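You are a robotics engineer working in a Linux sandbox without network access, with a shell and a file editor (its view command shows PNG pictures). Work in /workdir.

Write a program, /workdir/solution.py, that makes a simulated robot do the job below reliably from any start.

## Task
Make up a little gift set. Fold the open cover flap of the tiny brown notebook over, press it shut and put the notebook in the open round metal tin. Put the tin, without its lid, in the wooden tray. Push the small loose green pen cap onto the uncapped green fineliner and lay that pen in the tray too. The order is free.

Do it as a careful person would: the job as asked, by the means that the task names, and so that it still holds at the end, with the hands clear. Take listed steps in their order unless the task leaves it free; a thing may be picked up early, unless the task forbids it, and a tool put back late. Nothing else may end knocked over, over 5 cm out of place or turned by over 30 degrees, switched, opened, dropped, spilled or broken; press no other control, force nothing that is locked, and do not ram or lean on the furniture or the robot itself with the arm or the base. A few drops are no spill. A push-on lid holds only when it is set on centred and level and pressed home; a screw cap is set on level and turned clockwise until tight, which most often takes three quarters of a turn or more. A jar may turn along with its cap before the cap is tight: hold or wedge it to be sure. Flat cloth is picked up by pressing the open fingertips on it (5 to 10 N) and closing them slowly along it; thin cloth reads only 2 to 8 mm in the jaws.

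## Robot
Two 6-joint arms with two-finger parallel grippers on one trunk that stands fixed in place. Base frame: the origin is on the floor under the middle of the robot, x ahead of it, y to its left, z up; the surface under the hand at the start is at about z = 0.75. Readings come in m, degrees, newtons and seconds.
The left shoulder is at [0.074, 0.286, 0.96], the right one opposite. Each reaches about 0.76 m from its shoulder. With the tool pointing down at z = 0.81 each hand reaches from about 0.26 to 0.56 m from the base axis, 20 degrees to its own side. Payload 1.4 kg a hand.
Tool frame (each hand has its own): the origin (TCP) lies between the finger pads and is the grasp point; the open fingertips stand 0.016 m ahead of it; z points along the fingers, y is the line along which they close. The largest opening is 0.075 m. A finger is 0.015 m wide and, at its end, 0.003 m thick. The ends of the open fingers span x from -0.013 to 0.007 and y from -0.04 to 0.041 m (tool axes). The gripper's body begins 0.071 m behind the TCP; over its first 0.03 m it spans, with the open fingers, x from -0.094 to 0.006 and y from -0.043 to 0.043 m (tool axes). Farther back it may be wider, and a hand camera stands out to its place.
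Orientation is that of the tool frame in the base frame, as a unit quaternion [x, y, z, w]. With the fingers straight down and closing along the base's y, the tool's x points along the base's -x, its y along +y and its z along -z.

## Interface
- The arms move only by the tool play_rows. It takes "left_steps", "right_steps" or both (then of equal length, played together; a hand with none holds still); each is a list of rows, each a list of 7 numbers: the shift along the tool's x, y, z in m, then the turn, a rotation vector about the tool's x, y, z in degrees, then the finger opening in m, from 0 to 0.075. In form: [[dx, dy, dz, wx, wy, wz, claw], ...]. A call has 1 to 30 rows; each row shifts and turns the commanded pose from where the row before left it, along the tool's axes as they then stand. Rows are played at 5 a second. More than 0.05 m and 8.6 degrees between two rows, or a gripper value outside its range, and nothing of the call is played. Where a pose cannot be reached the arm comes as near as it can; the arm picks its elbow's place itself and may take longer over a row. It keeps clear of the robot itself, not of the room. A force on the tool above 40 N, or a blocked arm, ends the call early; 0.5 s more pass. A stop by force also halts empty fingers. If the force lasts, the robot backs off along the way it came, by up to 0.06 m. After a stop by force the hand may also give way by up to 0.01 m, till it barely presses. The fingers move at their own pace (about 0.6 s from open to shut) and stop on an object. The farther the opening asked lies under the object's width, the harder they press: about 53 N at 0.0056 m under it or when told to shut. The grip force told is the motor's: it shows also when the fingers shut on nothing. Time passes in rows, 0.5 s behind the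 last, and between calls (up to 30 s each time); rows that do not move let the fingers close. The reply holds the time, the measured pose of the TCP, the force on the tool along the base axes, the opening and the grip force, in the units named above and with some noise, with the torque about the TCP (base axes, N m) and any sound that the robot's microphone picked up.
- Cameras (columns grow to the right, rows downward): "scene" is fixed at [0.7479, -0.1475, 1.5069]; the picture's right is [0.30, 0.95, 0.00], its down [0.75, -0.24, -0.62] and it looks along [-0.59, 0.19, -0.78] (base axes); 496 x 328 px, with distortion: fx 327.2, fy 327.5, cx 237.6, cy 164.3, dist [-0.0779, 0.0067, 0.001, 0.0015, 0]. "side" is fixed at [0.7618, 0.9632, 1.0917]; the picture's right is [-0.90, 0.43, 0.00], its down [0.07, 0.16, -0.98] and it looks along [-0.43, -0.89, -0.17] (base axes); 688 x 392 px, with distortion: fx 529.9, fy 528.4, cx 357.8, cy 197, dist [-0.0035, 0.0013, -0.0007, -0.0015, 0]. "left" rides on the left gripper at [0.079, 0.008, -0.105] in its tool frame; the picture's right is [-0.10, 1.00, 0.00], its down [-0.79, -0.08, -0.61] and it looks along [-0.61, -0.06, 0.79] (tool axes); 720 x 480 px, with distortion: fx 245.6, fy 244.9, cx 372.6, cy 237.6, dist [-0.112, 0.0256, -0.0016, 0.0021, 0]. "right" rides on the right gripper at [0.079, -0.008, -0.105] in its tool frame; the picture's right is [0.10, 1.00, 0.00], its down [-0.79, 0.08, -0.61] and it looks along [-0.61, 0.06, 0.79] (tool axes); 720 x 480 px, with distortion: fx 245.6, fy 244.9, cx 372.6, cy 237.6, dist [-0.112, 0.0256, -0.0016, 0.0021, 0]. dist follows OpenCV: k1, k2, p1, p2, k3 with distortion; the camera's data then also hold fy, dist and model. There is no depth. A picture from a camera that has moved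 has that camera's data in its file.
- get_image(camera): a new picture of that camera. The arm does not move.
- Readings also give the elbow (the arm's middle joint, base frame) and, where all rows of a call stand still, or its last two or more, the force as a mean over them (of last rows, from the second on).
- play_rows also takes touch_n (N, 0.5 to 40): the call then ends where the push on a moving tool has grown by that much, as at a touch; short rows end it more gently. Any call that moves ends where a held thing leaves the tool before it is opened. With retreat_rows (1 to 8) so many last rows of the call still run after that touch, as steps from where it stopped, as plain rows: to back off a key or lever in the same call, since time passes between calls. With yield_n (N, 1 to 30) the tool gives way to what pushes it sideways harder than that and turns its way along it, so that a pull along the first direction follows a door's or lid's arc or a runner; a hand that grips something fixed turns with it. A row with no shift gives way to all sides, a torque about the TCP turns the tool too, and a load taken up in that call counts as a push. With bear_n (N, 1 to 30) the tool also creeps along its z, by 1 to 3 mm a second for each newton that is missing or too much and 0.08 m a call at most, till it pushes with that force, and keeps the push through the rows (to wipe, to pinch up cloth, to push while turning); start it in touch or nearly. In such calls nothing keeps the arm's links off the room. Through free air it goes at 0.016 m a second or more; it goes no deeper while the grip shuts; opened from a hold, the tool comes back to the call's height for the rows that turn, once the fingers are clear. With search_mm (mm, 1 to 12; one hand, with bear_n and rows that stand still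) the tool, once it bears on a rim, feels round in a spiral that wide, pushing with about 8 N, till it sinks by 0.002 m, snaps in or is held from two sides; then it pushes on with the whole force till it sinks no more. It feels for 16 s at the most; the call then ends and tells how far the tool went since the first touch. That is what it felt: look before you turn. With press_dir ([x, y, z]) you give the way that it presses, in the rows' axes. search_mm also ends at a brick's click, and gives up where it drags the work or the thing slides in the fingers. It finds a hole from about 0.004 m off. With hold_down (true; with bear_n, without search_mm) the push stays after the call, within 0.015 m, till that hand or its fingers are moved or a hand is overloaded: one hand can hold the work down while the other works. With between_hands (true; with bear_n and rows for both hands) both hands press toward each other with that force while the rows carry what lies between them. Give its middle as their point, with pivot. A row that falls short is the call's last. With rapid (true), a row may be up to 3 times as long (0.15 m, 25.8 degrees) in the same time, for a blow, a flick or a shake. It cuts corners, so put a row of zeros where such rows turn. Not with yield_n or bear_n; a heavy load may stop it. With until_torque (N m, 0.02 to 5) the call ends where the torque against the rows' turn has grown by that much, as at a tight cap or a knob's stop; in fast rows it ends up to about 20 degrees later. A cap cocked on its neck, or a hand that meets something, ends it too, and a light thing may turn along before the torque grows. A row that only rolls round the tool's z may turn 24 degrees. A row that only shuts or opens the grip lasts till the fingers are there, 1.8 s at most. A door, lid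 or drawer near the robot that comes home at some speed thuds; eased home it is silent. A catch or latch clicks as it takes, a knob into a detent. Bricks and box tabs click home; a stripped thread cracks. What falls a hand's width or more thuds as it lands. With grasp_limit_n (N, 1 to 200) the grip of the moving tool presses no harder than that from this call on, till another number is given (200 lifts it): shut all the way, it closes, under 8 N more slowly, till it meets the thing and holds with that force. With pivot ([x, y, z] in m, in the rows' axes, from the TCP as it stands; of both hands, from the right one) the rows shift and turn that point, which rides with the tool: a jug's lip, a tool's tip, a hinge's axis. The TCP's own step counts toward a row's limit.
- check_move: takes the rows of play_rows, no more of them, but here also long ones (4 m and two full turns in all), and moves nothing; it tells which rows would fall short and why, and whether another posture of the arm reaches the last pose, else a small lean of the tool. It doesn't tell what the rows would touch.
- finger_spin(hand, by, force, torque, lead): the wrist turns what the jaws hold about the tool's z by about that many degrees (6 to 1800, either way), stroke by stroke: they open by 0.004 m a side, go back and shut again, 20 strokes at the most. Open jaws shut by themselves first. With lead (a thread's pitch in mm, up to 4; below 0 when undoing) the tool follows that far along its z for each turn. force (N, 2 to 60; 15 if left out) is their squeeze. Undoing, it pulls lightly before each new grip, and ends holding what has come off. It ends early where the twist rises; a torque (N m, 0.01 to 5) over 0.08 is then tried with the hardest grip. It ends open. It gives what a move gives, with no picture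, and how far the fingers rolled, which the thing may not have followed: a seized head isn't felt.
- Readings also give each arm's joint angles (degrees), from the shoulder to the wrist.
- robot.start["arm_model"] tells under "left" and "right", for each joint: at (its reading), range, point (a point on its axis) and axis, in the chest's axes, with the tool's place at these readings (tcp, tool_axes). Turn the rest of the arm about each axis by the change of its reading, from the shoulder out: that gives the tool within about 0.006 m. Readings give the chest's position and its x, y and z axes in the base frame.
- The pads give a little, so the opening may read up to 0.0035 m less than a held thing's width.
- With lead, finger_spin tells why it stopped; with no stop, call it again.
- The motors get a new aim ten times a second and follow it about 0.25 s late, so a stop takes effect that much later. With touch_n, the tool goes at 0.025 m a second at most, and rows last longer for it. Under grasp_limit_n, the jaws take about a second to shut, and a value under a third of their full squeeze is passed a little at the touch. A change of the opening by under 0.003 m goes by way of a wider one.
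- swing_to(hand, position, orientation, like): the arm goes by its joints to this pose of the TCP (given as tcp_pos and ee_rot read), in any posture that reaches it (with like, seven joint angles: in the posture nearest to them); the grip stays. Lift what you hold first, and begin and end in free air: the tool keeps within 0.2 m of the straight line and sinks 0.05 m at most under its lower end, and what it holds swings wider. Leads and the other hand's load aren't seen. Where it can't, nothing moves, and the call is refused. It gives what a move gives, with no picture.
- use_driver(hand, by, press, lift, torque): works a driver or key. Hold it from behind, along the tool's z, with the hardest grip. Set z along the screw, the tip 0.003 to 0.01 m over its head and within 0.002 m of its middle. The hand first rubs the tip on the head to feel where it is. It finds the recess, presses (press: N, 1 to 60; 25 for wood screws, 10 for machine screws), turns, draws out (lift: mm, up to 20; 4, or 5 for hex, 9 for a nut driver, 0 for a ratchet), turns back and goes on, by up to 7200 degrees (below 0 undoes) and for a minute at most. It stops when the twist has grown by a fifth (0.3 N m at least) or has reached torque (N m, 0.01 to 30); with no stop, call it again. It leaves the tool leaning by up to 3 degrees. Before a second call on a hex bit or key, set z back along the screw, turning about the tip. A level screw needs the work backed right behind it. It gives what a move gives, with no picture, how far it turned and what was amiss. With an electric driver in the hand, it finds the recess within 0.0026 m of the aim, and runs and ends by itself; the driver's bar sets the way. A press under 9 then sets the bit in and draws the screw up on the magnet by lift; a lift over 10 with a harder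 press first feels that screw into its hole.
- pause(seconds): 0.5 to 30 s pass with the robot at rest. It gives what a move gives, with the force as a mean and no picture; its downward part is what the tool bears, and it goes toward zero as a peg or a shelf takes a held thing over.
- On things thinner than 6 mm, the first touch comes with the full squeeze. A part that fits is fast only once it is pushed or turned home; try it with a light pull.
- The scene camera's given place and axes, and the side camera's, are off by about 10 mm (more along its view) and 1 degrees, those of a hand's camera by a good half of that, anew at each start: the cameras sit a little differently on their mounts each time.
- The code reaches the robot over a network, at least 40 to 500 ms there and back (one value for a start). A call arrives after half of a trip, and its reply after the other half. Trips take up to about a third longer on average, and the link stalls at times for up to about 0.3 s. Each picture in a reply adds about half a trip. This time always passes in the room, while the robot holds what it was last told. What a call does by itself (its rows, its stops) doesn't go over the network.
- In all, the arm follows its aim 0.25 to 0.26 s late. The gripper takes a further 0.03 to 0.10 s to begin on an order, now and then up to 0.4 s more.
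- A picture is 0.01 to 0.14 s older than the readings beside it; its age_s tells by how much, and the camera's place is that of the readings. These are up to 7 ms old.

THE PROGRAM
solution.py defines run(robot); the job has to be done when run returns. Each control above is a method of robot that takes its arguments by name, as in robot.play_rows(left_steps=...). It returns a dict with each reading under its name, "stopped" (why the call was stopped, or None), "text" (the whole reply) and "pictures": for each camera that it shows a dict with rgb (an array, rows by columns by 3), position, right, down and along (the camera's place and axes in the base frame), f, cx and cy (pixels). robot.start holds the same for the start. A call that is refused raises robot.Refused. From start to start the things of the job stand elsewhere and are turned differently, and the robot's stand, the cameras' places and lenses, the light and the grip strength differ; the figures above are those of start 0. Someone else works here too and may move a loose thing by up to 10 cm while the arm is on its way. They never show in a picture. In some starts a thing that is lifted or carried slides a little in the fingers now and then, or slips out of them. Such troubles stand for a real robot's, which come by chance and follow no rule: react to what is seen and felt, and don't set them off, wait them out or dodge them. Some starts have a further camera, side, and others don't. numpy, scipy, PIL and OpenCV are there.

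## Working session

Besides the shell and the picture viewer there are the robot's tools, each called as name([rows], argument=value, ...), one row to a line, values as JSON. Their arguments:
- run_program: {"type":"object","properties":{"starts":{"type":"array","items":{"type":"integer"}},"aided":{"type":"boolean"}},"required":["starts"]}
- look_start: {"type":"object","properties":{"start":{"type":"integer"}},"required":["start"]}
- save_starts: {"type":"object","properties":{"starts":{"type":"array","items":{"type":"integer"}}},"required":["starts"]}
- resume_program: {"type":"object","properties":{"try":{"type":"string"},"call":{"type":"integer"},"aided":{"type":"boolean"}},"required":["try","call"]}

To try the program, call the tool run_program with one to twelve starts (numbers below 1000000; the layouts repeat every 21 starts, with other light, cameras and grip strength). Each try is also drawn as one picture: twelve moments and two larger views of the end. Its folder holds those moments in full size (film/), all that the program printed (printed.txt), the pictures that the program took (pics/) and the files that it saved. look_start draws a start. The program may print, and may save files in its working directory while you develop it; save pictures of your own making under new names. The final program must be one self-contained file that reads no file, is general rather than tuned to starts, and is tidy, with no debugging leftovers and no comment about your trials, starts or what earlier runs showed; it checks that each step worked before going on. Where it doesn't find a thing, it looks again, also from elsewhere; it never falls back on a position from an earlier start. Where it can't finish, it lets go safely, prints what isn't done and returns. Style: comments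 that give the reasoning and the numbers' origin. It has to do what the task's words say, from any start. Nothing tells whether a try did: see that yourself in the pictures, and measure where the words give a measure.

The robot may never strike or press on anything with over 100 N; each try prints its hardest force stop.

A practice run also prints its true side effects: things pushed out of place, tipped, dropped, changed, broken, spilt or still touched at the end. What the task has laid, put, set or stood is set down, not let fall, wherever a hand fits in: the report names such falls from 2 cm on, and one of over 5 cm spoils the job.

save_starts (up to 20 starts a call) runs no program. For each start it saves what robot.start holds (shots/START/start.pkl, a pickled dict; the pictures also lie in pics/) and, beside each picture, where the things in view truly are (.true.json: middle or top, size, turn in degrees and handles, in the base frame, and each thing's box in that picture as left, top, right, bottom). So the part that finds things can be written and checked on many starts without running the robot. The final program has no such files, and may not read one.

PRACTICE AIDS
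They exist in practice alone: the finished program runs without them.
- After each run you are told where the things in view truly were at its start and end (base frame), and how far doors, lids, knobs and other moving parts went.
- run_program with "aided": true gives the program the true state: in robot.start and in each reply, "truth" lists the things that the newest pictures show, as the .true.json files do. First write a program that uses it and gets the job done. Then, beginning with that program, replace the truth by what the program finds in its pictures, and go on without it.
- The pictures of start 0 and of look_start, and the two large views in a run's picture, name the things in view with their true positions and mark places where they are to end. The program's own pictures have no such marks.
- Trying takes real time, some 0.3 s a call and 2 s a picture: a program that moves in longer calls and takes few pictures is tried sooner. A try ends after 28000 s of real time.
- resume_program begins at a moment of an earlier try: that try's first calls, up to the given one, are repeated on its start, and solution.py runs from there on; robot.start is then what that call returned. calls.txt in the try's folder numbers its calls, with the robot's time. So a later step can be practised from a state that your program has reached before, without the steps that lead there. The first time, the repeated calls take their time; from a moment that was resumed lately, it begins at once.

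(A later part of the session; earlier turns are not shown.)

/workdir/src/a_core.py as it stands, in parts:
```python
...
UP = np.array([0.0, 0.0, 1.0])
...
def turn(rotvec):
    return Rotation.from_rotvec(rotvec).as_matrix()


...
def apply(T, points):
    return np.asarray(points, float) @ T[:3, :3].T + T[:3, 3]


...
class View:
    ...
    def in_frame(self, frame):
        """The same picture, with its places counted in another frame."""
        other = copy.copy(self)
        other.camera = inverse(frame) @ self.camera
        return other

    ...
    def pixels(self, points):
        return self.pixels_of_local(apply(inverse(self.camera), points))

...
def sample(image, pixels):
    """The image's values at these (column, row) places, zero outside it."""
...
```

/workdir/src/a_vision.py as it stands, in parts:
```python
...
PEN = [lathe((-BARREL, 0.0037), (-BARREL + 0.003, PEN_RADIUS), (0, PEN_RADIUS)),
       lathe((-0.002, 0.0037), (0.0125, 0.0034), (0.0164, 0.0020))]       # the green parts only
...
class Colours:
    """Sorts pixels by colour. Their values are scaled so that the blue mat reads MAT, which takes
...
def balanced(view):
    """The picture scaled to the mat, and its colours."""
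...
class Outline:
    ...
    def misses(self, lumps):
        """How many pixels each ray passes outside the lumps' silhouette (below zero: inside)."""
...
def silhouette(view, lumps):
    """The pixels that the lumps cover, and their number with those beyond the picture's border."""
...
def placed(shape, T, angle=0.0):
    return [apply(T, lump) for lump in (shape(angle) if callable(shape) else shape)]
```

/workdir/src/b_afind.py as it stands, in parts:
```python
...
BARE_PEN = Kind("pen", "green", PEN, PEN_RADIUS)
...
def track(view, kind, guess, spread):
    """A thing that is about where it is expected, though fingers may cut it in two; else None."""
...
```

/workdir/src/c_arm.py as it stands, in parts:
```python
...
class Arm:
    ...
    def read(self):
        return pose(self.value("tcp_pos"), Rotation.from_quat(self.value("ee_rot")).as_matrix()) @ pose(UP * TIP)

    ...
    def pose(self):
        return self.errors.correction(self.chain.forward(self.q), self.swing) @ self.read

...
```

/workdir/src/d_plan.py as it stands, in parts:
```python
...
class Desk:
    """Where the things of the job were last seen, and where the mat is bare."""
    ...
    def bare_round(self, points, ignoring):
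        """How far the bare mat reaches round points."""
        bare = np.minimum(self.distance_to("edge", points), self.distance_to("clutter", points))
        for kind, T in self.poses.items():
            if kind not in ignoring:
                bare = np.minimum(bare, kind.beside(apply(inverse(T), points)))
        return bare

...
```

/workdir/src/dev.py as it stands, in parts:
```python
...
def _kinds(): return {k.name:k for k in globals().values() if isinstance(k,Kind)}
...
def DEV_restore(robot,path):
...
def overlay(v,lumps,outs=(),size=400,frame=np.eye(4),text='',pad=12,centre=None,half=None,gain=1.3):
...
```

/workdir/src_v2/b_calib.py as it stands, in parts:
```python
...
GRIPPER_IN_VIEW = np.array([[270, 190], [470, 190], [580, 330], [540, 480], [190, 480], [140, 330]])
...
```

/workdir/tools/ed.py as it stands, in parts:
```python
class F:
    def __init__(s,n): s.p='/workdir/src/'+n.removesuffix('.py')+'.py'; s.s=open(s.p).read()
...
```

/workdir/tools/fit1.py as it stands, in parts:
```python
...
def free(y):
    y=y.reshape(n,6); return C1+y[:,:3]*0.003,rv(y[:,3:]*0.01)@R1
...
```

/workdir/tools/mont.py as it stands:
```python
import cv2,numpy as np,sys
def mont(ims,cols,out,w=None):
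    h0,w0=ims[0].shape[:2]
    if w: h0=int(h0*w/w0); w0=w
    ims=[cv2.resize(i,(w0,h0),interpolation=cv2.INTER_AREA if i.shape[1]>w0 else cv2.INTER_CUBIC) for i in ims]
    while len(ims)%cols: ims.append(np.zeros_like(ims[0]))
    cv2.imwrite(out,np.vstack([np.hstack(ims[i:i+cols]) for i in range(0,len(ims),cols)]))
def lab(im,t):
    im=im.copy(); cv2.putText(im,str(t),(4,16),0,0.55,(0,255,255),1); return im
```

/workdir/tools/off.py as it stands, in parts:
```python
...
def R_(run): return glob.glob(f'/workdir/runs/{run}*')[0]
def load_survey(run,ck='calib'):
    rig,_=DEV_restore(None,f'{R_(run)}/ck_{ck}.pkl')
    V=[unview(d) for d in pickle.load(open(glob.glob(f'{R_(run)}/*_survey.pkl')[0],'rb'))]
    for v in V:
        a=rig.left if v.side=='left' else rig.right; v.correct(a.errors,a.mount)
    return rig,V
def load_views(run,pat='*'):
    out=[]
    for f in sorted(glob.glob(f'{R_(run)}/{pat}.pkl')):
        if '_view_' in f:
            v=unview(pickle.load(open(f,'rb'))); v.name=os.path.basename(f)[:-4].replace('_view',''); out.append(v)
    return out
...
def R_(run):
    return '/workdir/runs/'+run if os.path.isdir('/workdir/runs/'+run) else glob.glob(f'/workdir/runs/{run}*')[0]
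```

```bash
cd /workdir && cat src/dev.py src/e9.py src/e13.py; for f in b.sh sum.sh lg.sh ed.py off.py vw.py fv.py; do echo "--- $f"; cat tools/$f; done; df -h . | tail -1; du -sh runs
```

```text
import pickle, time, os, traceback
np.set_printoptions(precision=4, suppress=True, linewidth=200)
_LOG=[None]
def DEV(*a):
    if _LOG[0] is None: print(*a)
    else: print(*a,file=_LOG[0],flush=True)
def mm(v): return np.round(1000*np.asarray(v),1)
def dg(v): return np.round(np.degrees(v),1)
_KNOWN=('_tcp_pos','_ee_rot','_force','mean force','_ft_torque','_gripper_width','_joint angles','_elbow','z of')
class DevRobot:
    def __init__(s,robot):
        s.robot=robot; s.start=robot.start; s.Refused=robot.Refused; s.n=0; s.truth=robot.start.get('truth'); s.t=0
        _LOG[0]=open('log.txt','w'); _DEVR[0]=s
    def __getattr__(s,f):
        def call(**kw):
            r=getattr(s.robot,f)(**kw); s.n+=1; s.t=r.get('t',s.t)
            ex={k:v for k,v in r.items() if not k.endswith(_KNOWN) and k not in('text','t','truth','taken','pictures','chest position','chest axes') and v is not None}
            if ex and not (f=='check_move' and 'short' not in r['text']): DEV('   call',s.n,f,'t',s.t,ex)
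            s.truth=r.get('truth'); return r
        return call
_DEVR=[None]
def DEV_true(*names):
    s=_DEVR[0]
    if not s.truth: return
    out=[]
    for n in names:
        c=[t for t in s.truth if t['name']==n and (n!='pen cap' or abs(t['yaw']+123)>0.5 and t['size'][0]==0.011) and (n!='fineliner pen' or t['size'][2]==0.141)]
        t=max(c,key=lambda t:t['centre'][1]) if c else None
        out.append(t)
    DEV('   TRUE',*[f"{n.split()[-1]} "+('-' if not t else f"{t['now']}" if 'now' in t else f"{mm(t['centre']).astype(int)} y{t.get('yaw')} t{t.get('tilt')} f{t['foot_top_z'][0]}") for n,t in zip(names,out)])
    return out
def DEV_calib(arms,x,angles,pixels,tips):
    DEV('calib n',len(angles),'good',(np.abs(angles)<0.003).sum(),'med mrad',np.median(np.abs(angles)*1000).round(2),'tip px',pixels.round(1),'marks',len(tips)//3,np.percentile(np.linalg.norm(tips.reshape(-1,3),axis=1)*1000,[50,90]).round(1),mm(x[40:]))
    for a in arms:
        e=a.errors; DEV('  dq',dg(e.offsets),'base',mm(e.base),'cam',mm(e.mount_shift),dg(rotvec(e.mount_turn)),'sag',e.sag.round(2),'play',np.degrees(e.play).round(2))
def DEV_save(name,obj):
    pickle.dump(obj,open(f'{_DEVR[0].n:03d}_{name}.pkl','wb'))
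def _plain(o):
    return {k:v for k,v in o.__dict__.items() if k not in ('rig','values','colours','edges','covered')}
def DEV_view(view,tag=''):
    if _DEVR[0] is not None: DEV_save(f'view_{view.side}_{tag}',_plain(view))
def unview(d):
    v=View.__new__(View); v.__dict__.update(d); v.values=v.colours=v.edges=None; v.covered=np.zeros(v.rgb.shape[:2],bool); return v
def _kinds(): return {k.name:k for k in globals().values() if isinstance(k,Kind)}
DEV_NAMES={'pen':['fineliner pen'],'cap':['pen cap'],'capped pen':['fineliner pen','pen cap'],'tin':['round tin'],'tray':['wooden display tray'],'shut notebook':['tiny notebook','tiny notebook cover','tiny notebook charm'],'open notebook':['tiny notebook','tiny notebook cover']}
def DEV_state(rig,name,desk=None):
    DEV('CHECKPOINT',name,'call',_DEVR[0].n,'t',_DEVR[0].t)
    extra=desk and dict(_plain(desk),poses={k.name:T for k,T in desk.poses.items()})
    pickle.dump(dict(n=_DEVR[0].n,extra=extra,reading={k:v for k,v in rig.reading.items() if k!='pictures'},arms=[{k:(_plain(v) if k in('chain','errors') else v.name if isinstance(v,Kind) else v) for k,v in _plain(a).items()} for a in rig.arms]),open(f'ck_{name}.pkl','wb'))
def DEV_restore(robot,path):
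    d=pickle.load(open(path,'rb')); rig=Rig.__new__(Rig); rig.robot=robot; rig.reading=d['reading']; rig.arms=[]; rig.sounds=''
    for s in d['arms']:
        a=Arm.__new__(Arm); a.wariness=0; a.astray=False; a.__dict__.update(s); a.rig=rig; a.load=_kinds().get(s.get('load'))
        a.chain=Chain.__new__(Chain); a.chain.__dict__.update(s['chain']); a.errors=Errors(); a.errors.__dict__.update(s['errors']); rig.arms.append(a)
    rig.left,rig.right=rig.arms
    if robot is not None: robot.n=d['n']
    desk=None
    if d['extra'] and 'poses' in d['extra']:
        desk=Desk.__new__(Desk); desk.__dict__.update(d['extra']); desk.poses={_kinds()[n]:T for n,T in desk.poses.items()}
    return rig,desk
def DEV_spot(view,kind,seen,known):
    if _LOG[0] is None: return
    DEV(f'   spot[{_DEVR[0].n}]',kind.name,'NOT SEEN' if not seen else f'{mm(seen.middle)} yaw {dg(heading(seen.pose[:3,0]))} sc {seen.score:.2f} {seen.in_sight:.2f} moved {None if known is None else mm(seen.middle-apply(known,kind.middle))}')
def DEV_arm(a,tag='',goal=None):
    T=a.pose
    DEV(f'[{_DEVR[0].n} {_DEVR[0].t}]',tag,a.side,'p',mm(T[:3,3]),*(() if goal is None else ('err',mm(T[:3,3]-goal[:3,3]),dg(rotvec(T[:3,:3]@goal[:3,:3].T)))),'lag',mm(a.read[:3,3]-a.command[:3,3]),'F',a.force.round(1),'w',mm(a.width),a.value('gripper_force'))

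def overlay(v,lumps,outs=(),size=400,frame=np.eye(4),text='',pad=12,centre=None,half=None,gain=1.3):
    P=[v.pixels(apply(frame,l)) for l in lumps]; A=np.vstack(P+[o.pixels for o in outs]).clip([-20,-20],[740,500])
    c=(A.min(0)+A.max(0))/2 if centre is None else np.array(centre); h=half or np.ptp(A,axis=0).max()/2+pad; k=size/2/h
    M=np.array([[k,0,size/2-k*c[0]],[0,k,size/2-k*c[1]]])
    im=cv2.warpAffine(np.clip(v.rgb[:,:,::-1]*gain,0,255).astype(np.uint8),M,(size,size),flags=cv2.INTER_CUBIC)
    f=lambda p:((p@M[:,:2].T+M[:,2])*16).clip(-1e6,1e6).astype(np.int32)
    for l in lumps:
        L=apply(inverse(v.camera)@frame,l); h=L[cv2.convexHull((L[:,:2]/np.maximum(L[:,2:],1e-3)).astype(np.float32),returnPoints=False)[:,0]]
        t=np.linspace(0,1,8)[:,None,None]; h=(h*(1-t)+np.roll(h,-1,0)*t).transpose(1,0,2).reshape(-1,3)
        cv2.polylines(im,[f(v.pixels_of_local(h))],True,(255,255,255),1,cv2.LINE_AA,4)
    for o in outs:
        for p,fr in zip(f(o.pixels),o.free): cv2.circle(im,tuple(map(int,p)),16,(0,0,255) if fr else (255,0,255),-1,cv2.LINE_AA,4)
    cv2.putText(im,str(text),(4,16),0,0.5,(0,255,255),1); return im

def DEV_fit(view,kind,T,angle,outline,score,in_sight):
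    if _DEVR[0] is None or _LOG[0] is None: return
    n=_DEVR[0].n
    DEV(f'   fit[{n}]',view.side,kind.name,mm(T[:3,3]),'yaw',dg(heading(T[:3,0])),'tilt',dg(np.arcsin(T[2,:2])),'par',round(angle*(1000 if 'pen' in kind.name else 57.3),1),'sc',round(score,2),round(in_sight,2))
    os.makedirs('fits',exist_ok=True)
    cv2.imwrite(f'fits/{n:04d}_{view.side}_{kind.name.replace(" ","_")}.jpg',overlay(view,placed(kind.shape,T,angle),[outline] if outline else [],pad=25,text=f'{n} {view.side} {kind.name} {score:.2f}'))

def DEV_look(arm,kind):
    if _DEVR[0].truth is not None: arm.look(); DEV_true(*DEV_NAMES[kind.name])
def DEV_rel(c,tag):
    left,right,place=c.left,c.right,c.place
    DEV(f'[{_DEVR[0].n}]', tag, mm(c.mouth), dg((inverse(right.load_pose) @ left.load_pose)[1:3, 0]), 'F', (left.force @ place[:3, 0]).round(1),(right.force @ place[:3, 0]).round(1), 'lead', mm((left.command - left.read)[:3, 3] @ place[:3, :3]).round(), mm((right.command - right.read)[:3, 3] @ place[:3, :3]).round())
def DEV_capping(c): pass
def run(robot):
    robot=DevRobot(robot); rig=Rig(robot)
    try:
        views=survey(rig); DEV_save('survey',[_plain(v) for v in views])
        calibrate(rig.arms,views); desk=Desk(views); DEV({k.name:mm(apply(T,k.middle)) for k,T in desk.poses.items()}); DEV_state(rig,'calib',desk)
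        Job(rig,desk).complete()
    except Exception: DEV(traceback.format_exc())
def run(robot):
    robot=DevRobot(robot); rig,desk=DEV_restore(robot,'/workdir/runs/021_start5/ck_lined.pkl')
    c=Capping(rig,pose([0.365,-0.12,0.79],turn(UP*np.radians(-145)))); D=[]
    try:
        for a in rig.arms: DEV(mm(difference(a.chain.tools(a.chain.posture(a.command)),a.command)))
        c.slide_on(); DEV_look(c.right,CAPPED_PEN); c.ease(); c.push_home(); c.ease(); DEV_look(c.right,CAPPED_PEN)
    except Exception: DEV(traceback.format_exc())
--- b.sh
#!/bin/bash
cd /workdir; cat $(ls src/[a-y]_*.py | LC_ALL=C sort) src/dev.py src/$1.py > solution.py; python -c "import ast;ast.parse(open('solution.py').read())"
--- sum.sh
#!/bin/bash
for d in /workdir/runs/$1_*; do echo "== $(basename $d): $(grep -E 'CHECKPOINT|TROUBLE|Error' $d/log.txt | grep -v 'POINT trouble' | sed -E 's/CHECKPOINT (\w+) call ([0-9]+).*/\1@\2/' | tr '\n' ' ')"; done
--- lg.sh
#!/bin/bash
# lg.sh run [grep -v pattern]
d=$(ls -d /workdir/runs/$1* | tail -1)
grep -Ev "${2:-xxxxx}" $d/log.txt | sed -E 's/np.float64//g; s/array//g; s/ +/ /g; s/\[ /[/g; s/ \]/]/g' | cut -c1-${3:-200}
--- ed.py
class F:
    def __init__(s,n): s.p='/workdir/src/'+n.removesuffix('.py')+'.py'; s.s=open(s.p).read()
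    def r(s,a,b):
        assert s.s.count(a)==1,(s.s.count(a),a); s.s=s.s.replace(a,b); s.w(); return s
    def between(s,a,b,new):
        i=s.s.index(a); j=s.s.index(b,i) if b else len(s.s); s.s=s.s[:i]+new+s.s[j:]; s.w(); return s
    def w(s): open(s.p,'w').write(s.s)
--- off.py
import sys,glob,os
sys.path.insert(0,'/workdir/tools')
from mont import *
for f in sorted(glob.glob('/workdir/src/[a-y]_*.py'))+['/workdir/src/dev.py']:
    exec(compile(open(f).read(),f,'exec'))
def R_(run): return glob.glob(f'/workdir/runs/{run}*')[0]
def load_survey(run,ck='calib'):
    rig,_=DEV_restore(None,f'{R_(run)}/ck_{ck}.pkl')
    V=[unview(d) for d in pickle.load(open(glob.glob(f'{R_(run)}/*_survey.pkl')[0],'rb'))]
    for v in V:
        a=rig.left if v.side=='left' else rig.right; v.correct(a.errors,a.mount)
    return rig,V
def load_views(run,pat='*'):
    out=[]
    for f in sorted(glob.glob(f'{R_(run)}/{pat}.pkl')):
        if '_view_' in f:
            v=unview(pickle.load(open(f,'rb'))); v.name=os.path.basename(f)[:-4].replace('_view',''); out.append(v)
    return out
def topview(v,c,half,res,z):
    x,y=np.meshgrid(c[0]+np.arange(half[0],-half[0],-res),c[1]+np.arange(half[1],-half[1],-res),indexing='ij')
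    return sample(v.rgb,v.pixels(np.stack([x,y,0*x+z],-1)))[:,:,::-1].copy()
def old(run,rig):
    out=[]
    for f in sorted(glob.glob(f'/workdir/runs/{run}/v*.pkl')):
        d=pickle.load(open(f,'rb'))
        if d['cam']=='scene': continue
        rig.reading=d['r']; a=getattr(rig,d['cam']); a.note_swing(); out.append(View(d['pic'],a))
    return out
def R_(run):
    return '/workdir/runs/'+run if os.path.isdir('/workdir/runs/'+run) else glob.glob(f'/workdir/runs/{run}*')[0]
--- vw.py
exec(open('/workdir/tools/off.py').read())
# vw.py run first last [x0 y0 x1 y1] 
run=sys.argv[1]; a,b=int(sys.argv[2]),int(sys.argv[3]); c=list(map(int,sys.argv[4:8])) or [0,0,720,480]
V=[v for v in load_views(run) if a<=int(v.name.split('_')[0])<=b]; V.sort(key=lambda v:int(v.name.split('_')[0]))
if len(V)>24: V=[V[int(i)] for i in np.linspace(0,len(V)-1,24)]
cols=2 if len(V)<=4 else 3 if len(V)<=9 else 4; w=1500//cols
mont([lab(cv2.resize((255*(v.rgb[c[1]:c[3],c[0]:c[2],::-1]/255)**0.8).astype(np.uint8),(w,w*(c[3]-c[1])//(c[2]-c[0])),interpolation=cv2.INTER_CUBIC if w>c[2]-c[0] else cv2.INTER_AREA),v.name) for v in V],cols,'/workdir/v/a.png')
--- fv.py
import sys,glob,os; sys.path.insert(0,'/workdir/tools')
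from mont import *
# fv.py run first last [pattern]
d=sorted(glob.glob(f'/workdir/runs/{sys.argv[1]}*'))[0] if not os.path.isdir('/workdir/runs/'+sys.argv[1]) else '/workdir/runs/'+sys.argv[1]
F=[f for f in sorted(glob.glob(d+'/fits/*'+(sys.argv[4] if len(sys.argv)>4 else '')+'*')) if int(sys.argv[2])<=int(os.path.basename(f)[:4])<=int(sys.argv[3])]
if len(F)>20: F=[F[int(i)] for i in np.linspace(0,len(F)-1,20)]
c=min(len(F),4 if len(F)<=12 else 5)
mont([cv2.imread(f) for f in F],c,'/workdir/v/a.png',min(400,1500//c))
/dev/vda        252G  5.9G   76G   8% /
4.3G	runs
```

```bash
cd /workdir && python tools/fv.py 027_start10 250 276 right_pen; tools/lg.sh 027_start10 'lower|nudge|call|TRUE' 170 | sed -n '1,200p' | grep -nE 'fit\[1[5-9]|fit\[2[0-2]|measured|TROUBLE' | head -60
```

```text
75: fit[151] left pen [50.1 -0.1 4.3] yaw 0.1 tilt [9.2 0.] par 0.0 sc 0.9 0.91
78: fit[153] left pen [49.9 -0.1 3.7] yaw 0.0 tilt [9.1 0.] par 0.0 sc 0.89 0.99
83: fit[169] right pen [235.9 13.7 755.3] yaw -149.8 tilt [0. 0.] par 0.0 sc 0.92 1.0
85: fit[171] right pen [236.3 13.5 756.] yaw -149.7 tilt [0. 0.] par 0.0 sc 0.94 1.0
88: fit[181] right pen [41.8 0.4 -4.9] yaw -0.0 tilt [-0.8 0.] par 0.0 sc 0.93 0.98
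90: fit[183] right pen [41.5 0.4 -5.1] yaw 0.2 tilt [-2.1 -0.] par 0.0 sc 0.85 0.83
93: fit[186] left cap [290.6 96.8 755.4] yaw -135.5 tilt [0. -2.1] par 0.0 sc 0.91 0.99
95: fit[188] left cap [290.8 97.3 756.4] yaw -135.2 tilt [-0. -2.3] par 0.0 sc 0.93 0.98
98: fit[204] left pen [381.9 -157.9 796.9] yaw -149.9 tilt [-2.7 -29.9] par 0.0 sc 0.86 0.28
99: fit[204] right pen [381.9 -159.3 796.3] yaw -149.8 tilt [-0.3 -30.] par 0.0 sc 0.88 0.8
100: fit[204] left cap [344.3 -188. 793.9] yaw -151.2 tilt [-1.1 66.] par 0.0 sc 0.79 0.79
101: fit[204] right cap [344.2 -179.6 800.1] yaw -149.1 tilt [-1. -69.2] par 0.0 sc 0.71 0.34
102:[204] measured [42.9 -2.6 7.8] [1.5 -1.3] F -0.7 1.2 lead [-0. -2. -5.] [-4. -2. 4.]
103: fit[209] left pen [382.1 -157.8 796.9] yaw -149.7 tilt [-3.2 -29.9] par 0.0 sc 0.82 0.25
104: fit[209] right pen [382.2 -158.8 796.] yaw -149.9 tilt [-0.7 -29.9] par 0.0 sc 0.89 0.79
105: fit[209] left cap [350.5 -182.1 787.1] yaw -150.7 tilt [-1.4 64.1] par 0.0 sc 0.81 0.81
106: fit[209] right cap [351.4 -176.2 791.7] yaw -151.2 tilt [-1. 55.9] par 0.0 sc 0.6 0.32
108:TROUBLE the cap is not to be seen in the left hand
```

View /workdir/v/a.png

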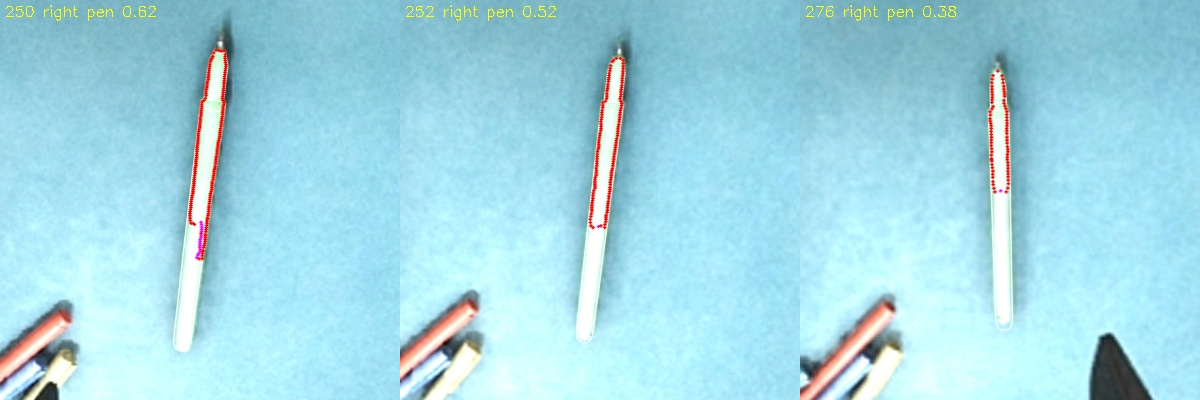

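```bash
cd /workdir && cat > /tmp/a.py <<'E'
exec(open('/workdir/tools/off.py').read())
V={v.name:v for v in load_views('027_start10','2[0-7]*')}
print(list(V)[:40])
ims=[]
for n in ['250_right_','252_right_','276_right_','204_right_','209_right_','209_left_']:
    v=V[n]; val,c=balanced(v)
    im=v.rgb[:,:,::-1].copy()
    m=np.zeros_like(im); m[c.mat]=(200,100,0); m[c.green]=(0,200,0); m[c.glare]=(255,255,255); m[c.dark]=(60,60,60); m[~(c.mat|c.green|c.glare|c.dark)]=(0,0,255)
    ims+= [lab(im[20:340,200:560],n),m[20:340,200:560]]
    if n[:2] in('25','27'):
        T=pose([0.42,-0.24,0.755]); 
        rig,desk=DEV_restore(None,sorted(glob.glob(R_('027_start10')+'/ck_trouble*'))[1])
        T=desk.poses[BARE_PEN]
        px=v.pixels(apply(T,np.outer(np.linspace(-0.11,0,6),[1,0,0])))
        print(n,sample(cv2.GaussianBlur(val,(0,0),0.9),px).round(2).tolist(),sample(v.rgb,px).tolist())
mont(ims,4,'/workdir/v/a.png')
E
python /tmp/a.py
```

```text
['203_left_', '204_right_', '208_left_', '209_right_', '216_left_', '226_left_', '232_right_', '244_right_', '248_right_', '250_right_', '252_right_', '255_left_', '257_left_', '259_left_', '261_left_', '263_left_', '265_left_', '267_left_', '269_left_', '271_left_', '273_left_', '276_right_', '278_right_']
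250_right_ [[1.409999966621399, 1.649999976158142, 1.659999966621399], [1.399999976158142, 1.649999976158142, 1.6399999856948853], [1.340000033378601, 1.649999976158142, 1.559999942779541], [1.2599999904632568, 1.6200000047683716, 1.4700000286102295], [1.159999966621399, 1.5099999904632568, 1.340000033378601], [1.0800000429153442, 1.440000057220459, 1.25]] [[227, 255, 238], [228, 255, 237], [214, 255, 223], [199, 249, 209], [184, 233, 189], [166, 218, 173]]
252_right_ [[1.5, 1.7000000476837158, 1.7300000190734863], [1.4500000476837158, 1.6799999475479126, 1.649999976158142], [1.3899999856948853, 1.690000057220459, 1.5800000429153442], [1.2899999618530273, 1.6399999856948853, 1.4700000286102295], [1.2100000381469727, 1.559999942779541, 1.3700000047683716], [1.1799999475479126, 1.5299999713897705, 1.340000033378601]] [[236, 255, 247], [227, 254, 234], [214, 255, 222], [199, 249, 207], [186, 235, 191], [186, 238, 194]]
276_right_ [[1.649999976158142, 1.8799999952316284, 1.899999976158142], [1.6299999952316284, 1.8899999856948853, 1.850000023841858], [1.5800000429153442, 1.899999976158142, 1.7999999523162842], [1.4800000190734863, 1.850000023841858, 1.6799999475479126], [1.409999966621399, 1.7799999713897705, 1.600000023841858], [1.2899999618530273, 1.6799999475479126, 1.4700000286102295]] [[229, 255, 241], [223, 255, 232], [215, 255, 225], [202, 252, 210], [190, 240, 198], [179, 232, 188]]Traceback (most recent call last):
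  File "/tmp/a.py", line 6, in <module>
    v=V[n]; val,c=balanced(v)
      ~^^^
KeyError: '209_left_'
```

View /workdir/v/a.png

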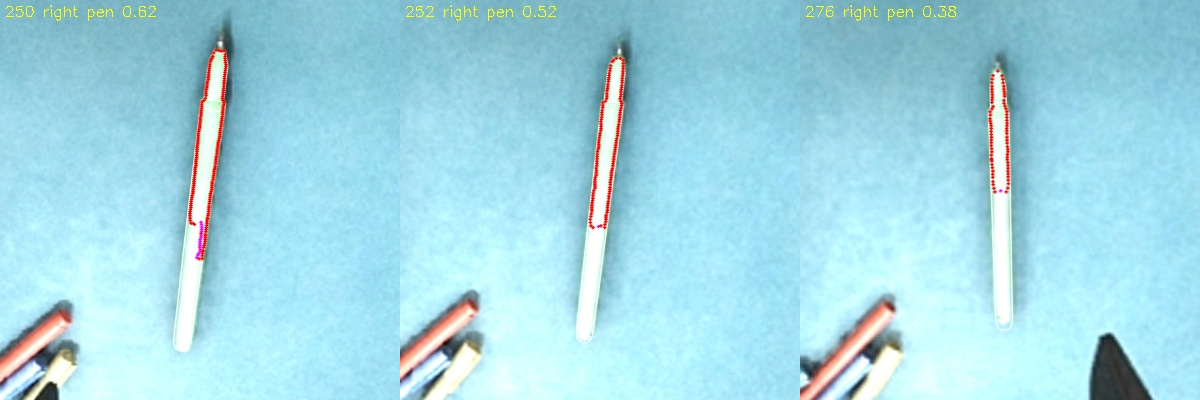

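```bash
cd /workdir && sed -i "s/'209_left_'/'208_left_'/; s/^        print(n,sample.*$/        pass/; s/^print(list.*$//" /tmp/a.py && python /tmp/a.py
```

```text
(no output)
```

View /workdir/v/a.png

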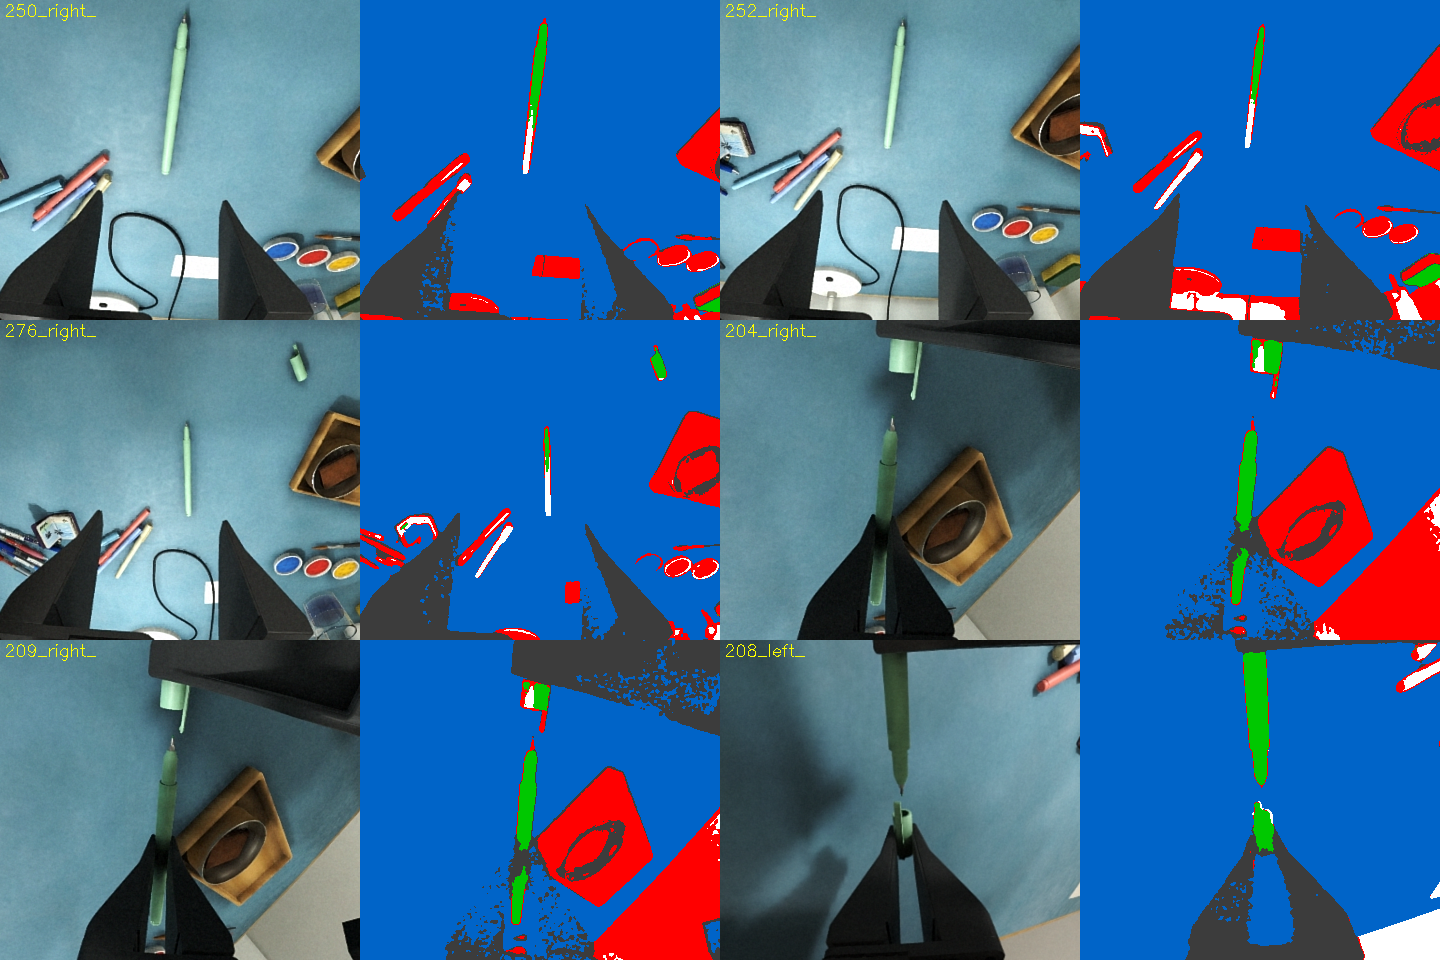

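```bash
cd /workdir && ls -d runs/*/ | tr '\n' ' ' | cut -c1-1800; cat > /tmp/a.py <<'E'
exec(open('/workdir/tools/off.py').read())
runs={}
for d in sorted(glob.glob('/workdir/runs/*/ck_calib.pkl')):
    r=d.split('/')[-2]
    if glob.glob(R_(r)+'/*_survey.pkl'): runs[r.split('_')[1]]=r
print(runs)
out={}
for r in runs.values():
    try:
        rig,V=load_survey(r); _,desk=DEV_restore(None,R_(r)+'/ck_calib.pkl')
        if desk is None: desk=Desk(V)
    except Exception as e: print(r,e); continue
    P=[];M=[]
    for v in V:
        val,c=balanced(v); val=cv2.GaussianBlur(val,(0,0),0.9)
        both=np.dstack([val,cv2.GaussianBlur(v.rgb.astype(np.float32),(0,0),0.9)])
        s=track(v,BARE_PEN,desk.poses[BARE_PEN],[0.01,0.01,0.0015,0,0,0.1]) if BARE_PEN in desk.poses else None
        if s and s.in_sight>0.9:
            m=cv2.erode(silhouette(v,placed(PEN,s.pose))[0].astype(np.uint8),np.ones((5,5)))>0
            P.append(both[m])
        g=desk.grid[::3,::3].reshape(-1,3) if hasattr(desk,'grid') else None
        if g is not None:
            g=g[desk.bare_round(g,[])>0.04]; px=v.pixels(g).round().astype(int)
            ok=(px>=0).all(1)&(px<[720,480]).all(1); px=px[ok]
            gm=cv2.fillPoly(np.zeros((480,720),np.uint8),[GRIPPER_IN_VIEW],1); px=px[gm[px[:,1],px[:,0]]==0]
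            M.append(both[px[:,1],px[:,0]])
        v.values=v.colours=None
    out[r]=(np.vstack(P) if P else None,np.vstack(M) if M else None)
pickle.dump(out,open('/tmp/col.pkl','wb'))
ims=[]
for r,(P,M) in out.items():
    im=np.zeros((300,300,3),np.uint8)
    f=lambda A:(np.log((A[:,[0,2]]+0.03)/(A[:,1:2]+0.03))*[250,-250]+[220,150]).astype(int).clip(0,299)
    cv2.line(im,(220,0),(220,300),(80,80,80)); cv2.line(im,(0,150),(300,150),(80,80,80))
    cv2.rectangle(im,(0,175),(195,300),(0,100,100))
    for A,col in ((M,(255,120,0)),(P,(0,255,0))):
        if A is not None and len(A): p=f(A); im[p[:,1],p[:,0]]=col
    ims.append(lab(im,r))
mont(ims,5,'/workdir/v/a.png')
E
time python /tmp/a.py
```

```text
runs/003_start1/ runs/004_start7/ runs/005_start1/ runs/005_start16/ runs/005_start7/ runs/006_start1/ runs/006_start16/ runs/006_start7/ runs/008_start7/ runs/009_start7/ runs/010_start7/ runs/011_start7/ runs/012_start7/ runs/013_start7/ runs/014_start7/ runs/015_start11/ runs/015_start13/ runs/015_start3/ runs/016_start11/ runs/016_start13/ runs/016_start3/ runs/017_start11/ runs/018_start11/ runs/018_start13/ runs/018_start3/ runs/019_start11/ runs/019_start13/ runs/019_start3/ runs/020_start11/ runs/021_start11/ runs/021_start5/ runs/022_start5/ runs/023_start5/ runs/024_start5/ runs/025_start5/ runs/026_start2/ runs/026_start5/ runs/027_start0/ runs/027_start10/ runs/027_start4/ runs/027_start6/ runs/027_start8/ runs/027_start9/ 
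{'start1': '006_start1', 'start16': '006_start16', 'start7': '006_start7', 'start11': '021_start11', 'start13': '019_start13', 'start3': '019_start3', 'start5': '026_start5', 'start2': '026_start2', 'start0': '027_start0', 'start10': '027_start10', 'start4': '027_start4', 'start8': '027_start8', 'start9': '027_start9'}
real	0m28.552s
user	0m24.510s
sys	0m4.180s
```

View /workdir/v/a.png

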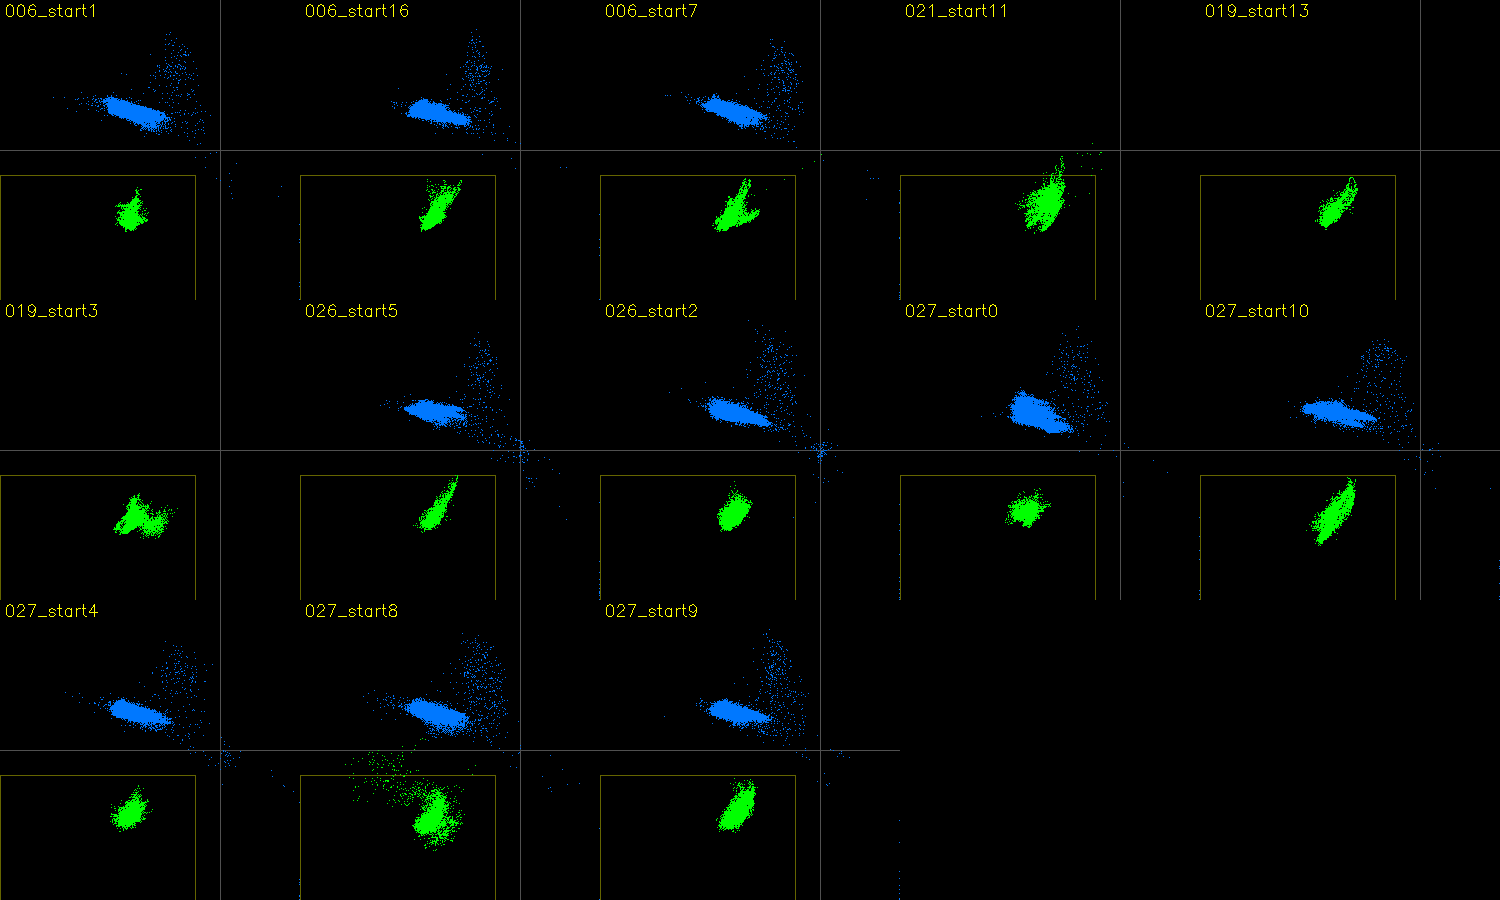

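```bash
cd /workdir && cp -r src src_v3 && cat > /tmp/e.py <<'E'
exec(open('/workdir/tools/ed.py').read())
f=F('a_vision')
f.r('''    def __init__(self, values):
        red, green, blue = np.moveaxis(values + 0.03, -1, 0)    # the offset calms the grain in the dark
        self.mat = (blue > 1.22 * red) & (blue > 0.98 * green)
        self.green = green > 1.08 * np.maximum(red, blue) + 0.025           # the pen: 0.71, 1, 0.79
''','''    def __init__(self, values, ceiling=np.inf):
        red, green, blue = np.moveaxis(values + 0.03, -1, 0)    # the offset calms the grain in the dark
        burnt = np.moveaxis(values > ceiling, -1, 0)
        full = green * (1 + 0.1 * (burnt[1] & ~burnt[0] & ~burnt[2]))       # under the lamp, green burns out first
        # The pen reads 0.71, 1, 0.79. The last term keeps out the blend of mat and wood along the tray's edge.
        self.green = (full > np.maximum(1.08 * red, blue) + 0.025) & (full ** 2 > 1.2 * red * blue)
        self.mat = (blue > 1.22 * red) & (blue > 0.98 * green) & ~self.green
''')
f.r('''        self.glare = (red > 1.2) & (blue > 1.2) & (blue < 1.05 * green) & ~self.green
''','''        self.glare = (red > 1.2) & (blue > 1.2) & ~(self.mat | self.green)
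''')
f.r('''        view.values = rgb * Colours.MAT / np.maximum(mat, 1)
        view.colours = Colours(cv2.GaussianBlur(view.values, (0, 0), 0.9))
''','''        gain = Colours.MAT / np.maximum(mat, 1)
        view.values = rgb * gain
        view.colours = Colours(cv2.GaussianBlur(view.values, (0, 0), 0.9), 246 * gain)
''')
E
python /tmp/e.py && cat > /tmp/a.py <<'E'
exec(open('/workdir/tools/off.py').read())
V={v.name:v for v in load_views('027_start10','2[0-7]*')}
ims=[]
for n in ['250_right_','252_right_','276_right_','204_right_','209_right_','208_left_']:
    v=V[n]; val,c=balanced(v)
    im=v.rgb[:,:,::-1].copy()
    m=np.zeros_like(im); m[c.mat]=(200,100,0); m[c.green]=(0,200,0); m[c.glare]=(255,255,255); m[c.dark]=(60,60,60); m[~(c.mat|c.green|c.glare|c.dark)]=(0,0,255)
    ims+= [lab(im[20:300,230:510],n),m[20:300,230:510]]
mont(ims,4,'/workdir/v/a.png')
E
python /tmp/a.py
```

```text
(no output)
```

View /workdir/v/a.png

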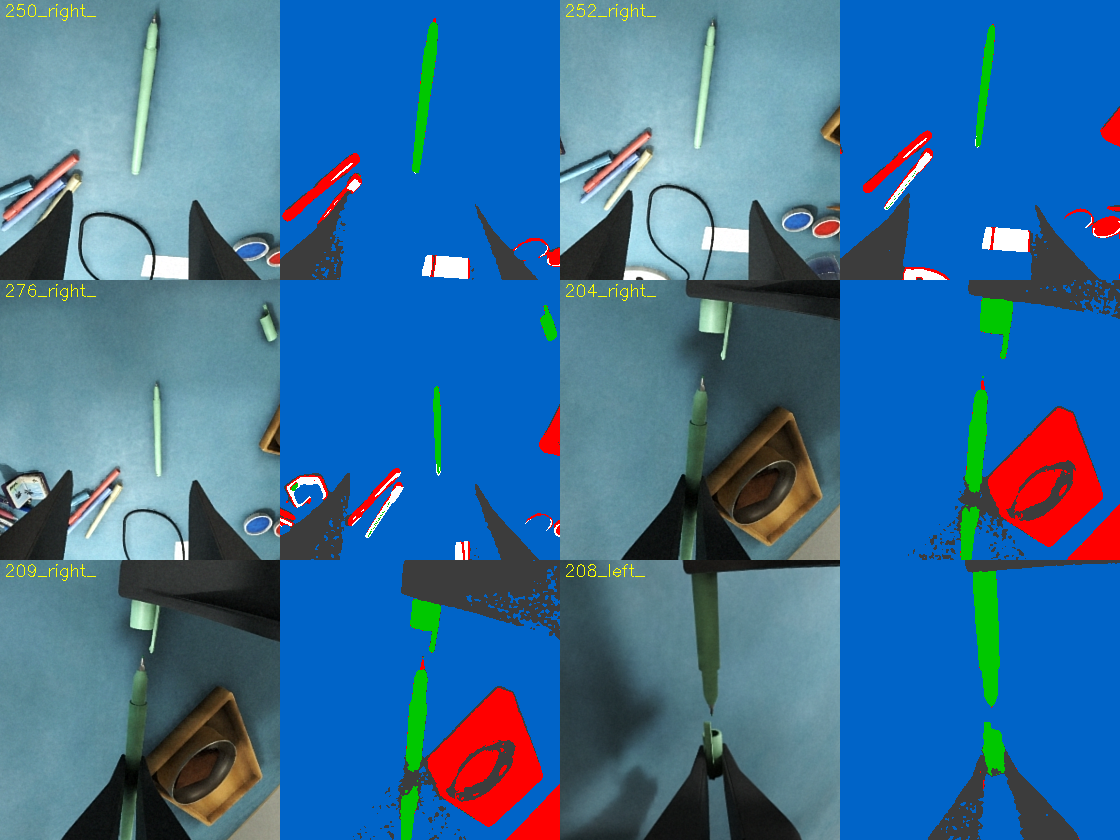

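```bash
cd /workdir && cat > tools/refit.py <<'E'
exec(open('/workdir/tools/off.py').read())
import re
def logged(run,kinds):
    V={v.name:v for v in load_views(run)}
    for l in open(R_(run)+'/log.txt'):
        m=re.match(r'\s+fit\[(\d+)\] (\w+) ([a-z ]+) \[(.*?)\] yaw (\S+) tilt \[(.*?)\] par (\S+) sc (\S+) (\S+)',l)
        if not m or m[3] not in kinds: continue
        n=int(m[1]); v=V.get(f'{n:03d}_{m[2]}_') or V.get(f'{n-1:03d}_{m[2]}_')
        if v is None: continue
        p=np.array(m[4].split(),float)/1000; t=np.radians(np.array(m[6].split(),float))
        T=pose(p,turn(UP*np.radians(float(m[5])))@turn([0,-t[0],0])@turn([t[1],0,0]))
        yield n,(v if p[2]>0.5 else v.in_frame(v.tool)),_kinds()[m[3]],T,float(m[8]),float(m[9])
        v.values=v.colours=None
E
cat > /tmp/a.py <<'E'
exec(open('/workdir/tools/refit.py').read())
rows=[];ims=[]
for run in ['026_start2','026_start5','027_start0','027_start10','027_start4','027_start8','027_start9']:
    for n,v,k,T,sc,ins in logged(run,['pen','cap','capped pen']):
        if sc<0.55: continue
        held=T[2,3]>0.775
        s=track(v,k,T,[0.004,0.004,0.004,k.roll,0.05,0.05] if held else [0.01,0.01,0.0015,k.roll,0,0.1] if T[2,3]>0.5 else [0.004,0.001,0.001,k.roll,0.03,0.02])
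        cat=k.name+(' held' if held else ' hand' if T[2,3]<0.5 else '')
        if s:
            o=s.outline; mask=np.zeros((480,720),np.uint8); mask[o.patch[:,1],o.patch[:,0]]=1
            sd=cv2.distanceTransform(1-mask,cv2.DIST_L2,5)-cv2.distanceTransform(mask,cv2.DIST_L2,5)
            off=np.median(sample(sd,o.pixels)[o.free]) if o.free.any() else 0
            mis=np.abs(o.misses(placed(k.shape,s.pose)))[o.free].mean()
            rows.append((cat,sc,s.score,np.linalg.norm(s.pose[:3,3]-T[:3,3])*1000,(s.pose[2,3]-T[2,3])*1000,off,mis))
            if s.score<0.8: ims.append(overlay(v,placed(k.shape,s.pose),[o],300,pad=25,text=f'{run[4:]} {n} {k.name} {sc} {s.score:.2f}'))
        else: print(run,n,cat,sc,'lost')
for cat in sorted({r[0] for r in rows}):
    A=np.array([r[1:] for r in rows if r[0]==cat]); print(cat,len(A),'mean',A.mean(0).round(2),'min',A.min(0)[:2].round(2),'maxmove',A[:,2].max().round(1))
print(len(ims)); mont(ims[:20],5,'/workdir/v/a.png')
E
time python /tmp/a.py
```

```text
026_start2 224 capped pen 0.62 lost
027_start10 526 capped pen 0.57 lost
027_start10 578 pen 0.58 lost
027_start10 708 pen 0.55 lost
027_start10 747 capped pen 0.58 lost
027_start10 879 pen 0.57 lost
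027_start10 926 capped pen 0.58 lost
027_start10 1002 pen 0.63 lost
027_start10 1113 pen 0.55 lost
027_start10 1153 capped pen 0.61 lost
027_start10 1161 pen 0.55 lost
027_start10 1178 pen 0.58 lost
027_start10 1201 capped pen 0.61 lost
027_start10 1300 pen 0.56 lost
027_start10 1371 pen 0.57 lost
027_start10 1411 capped pen 0.56 lost
027_start10 1501 pen 0.56 lost
027_start4 247 pen held 0.73 lost
cap 30 mean [ 0.89  0.88  0.9   0.69 -1.37  0.29] min [0.79 0.81] maxmove 2.4
cap held 28 mean [ 0.86  0.89  2.38  1.86 -0.67  0.38] min [0.6  0.76] maxmove 7.2
capped pen 88 mean [ 0.84  0.88  1.89  0.55 -1.29  0.34] min [0.56 0.71] maxmove 8.4
capped pen hand 33 mean [ 0.9   0.93  2.74 -0.92 -0.32  0.42] min [0.74 0.87] maxmove 8.1
pen 261 mean [ 0.71  0.87  2.15 -0.88 -0.92  0.48] min [0.55 0.7 ] maxmove 5.0
pen hand 23 mean [ 0.92  0.91  0.79 -0.71 -0.79  0.37] min [0.85 0.88] maxmove 1.3
pen held 27 mean [0.87 0.9  1.97 1.6  0.4  0.28] min [0.75 0.74] maxmove 7.8
54
real	0m26.226s
user	0m21.486s
sys	0m2.096s
```

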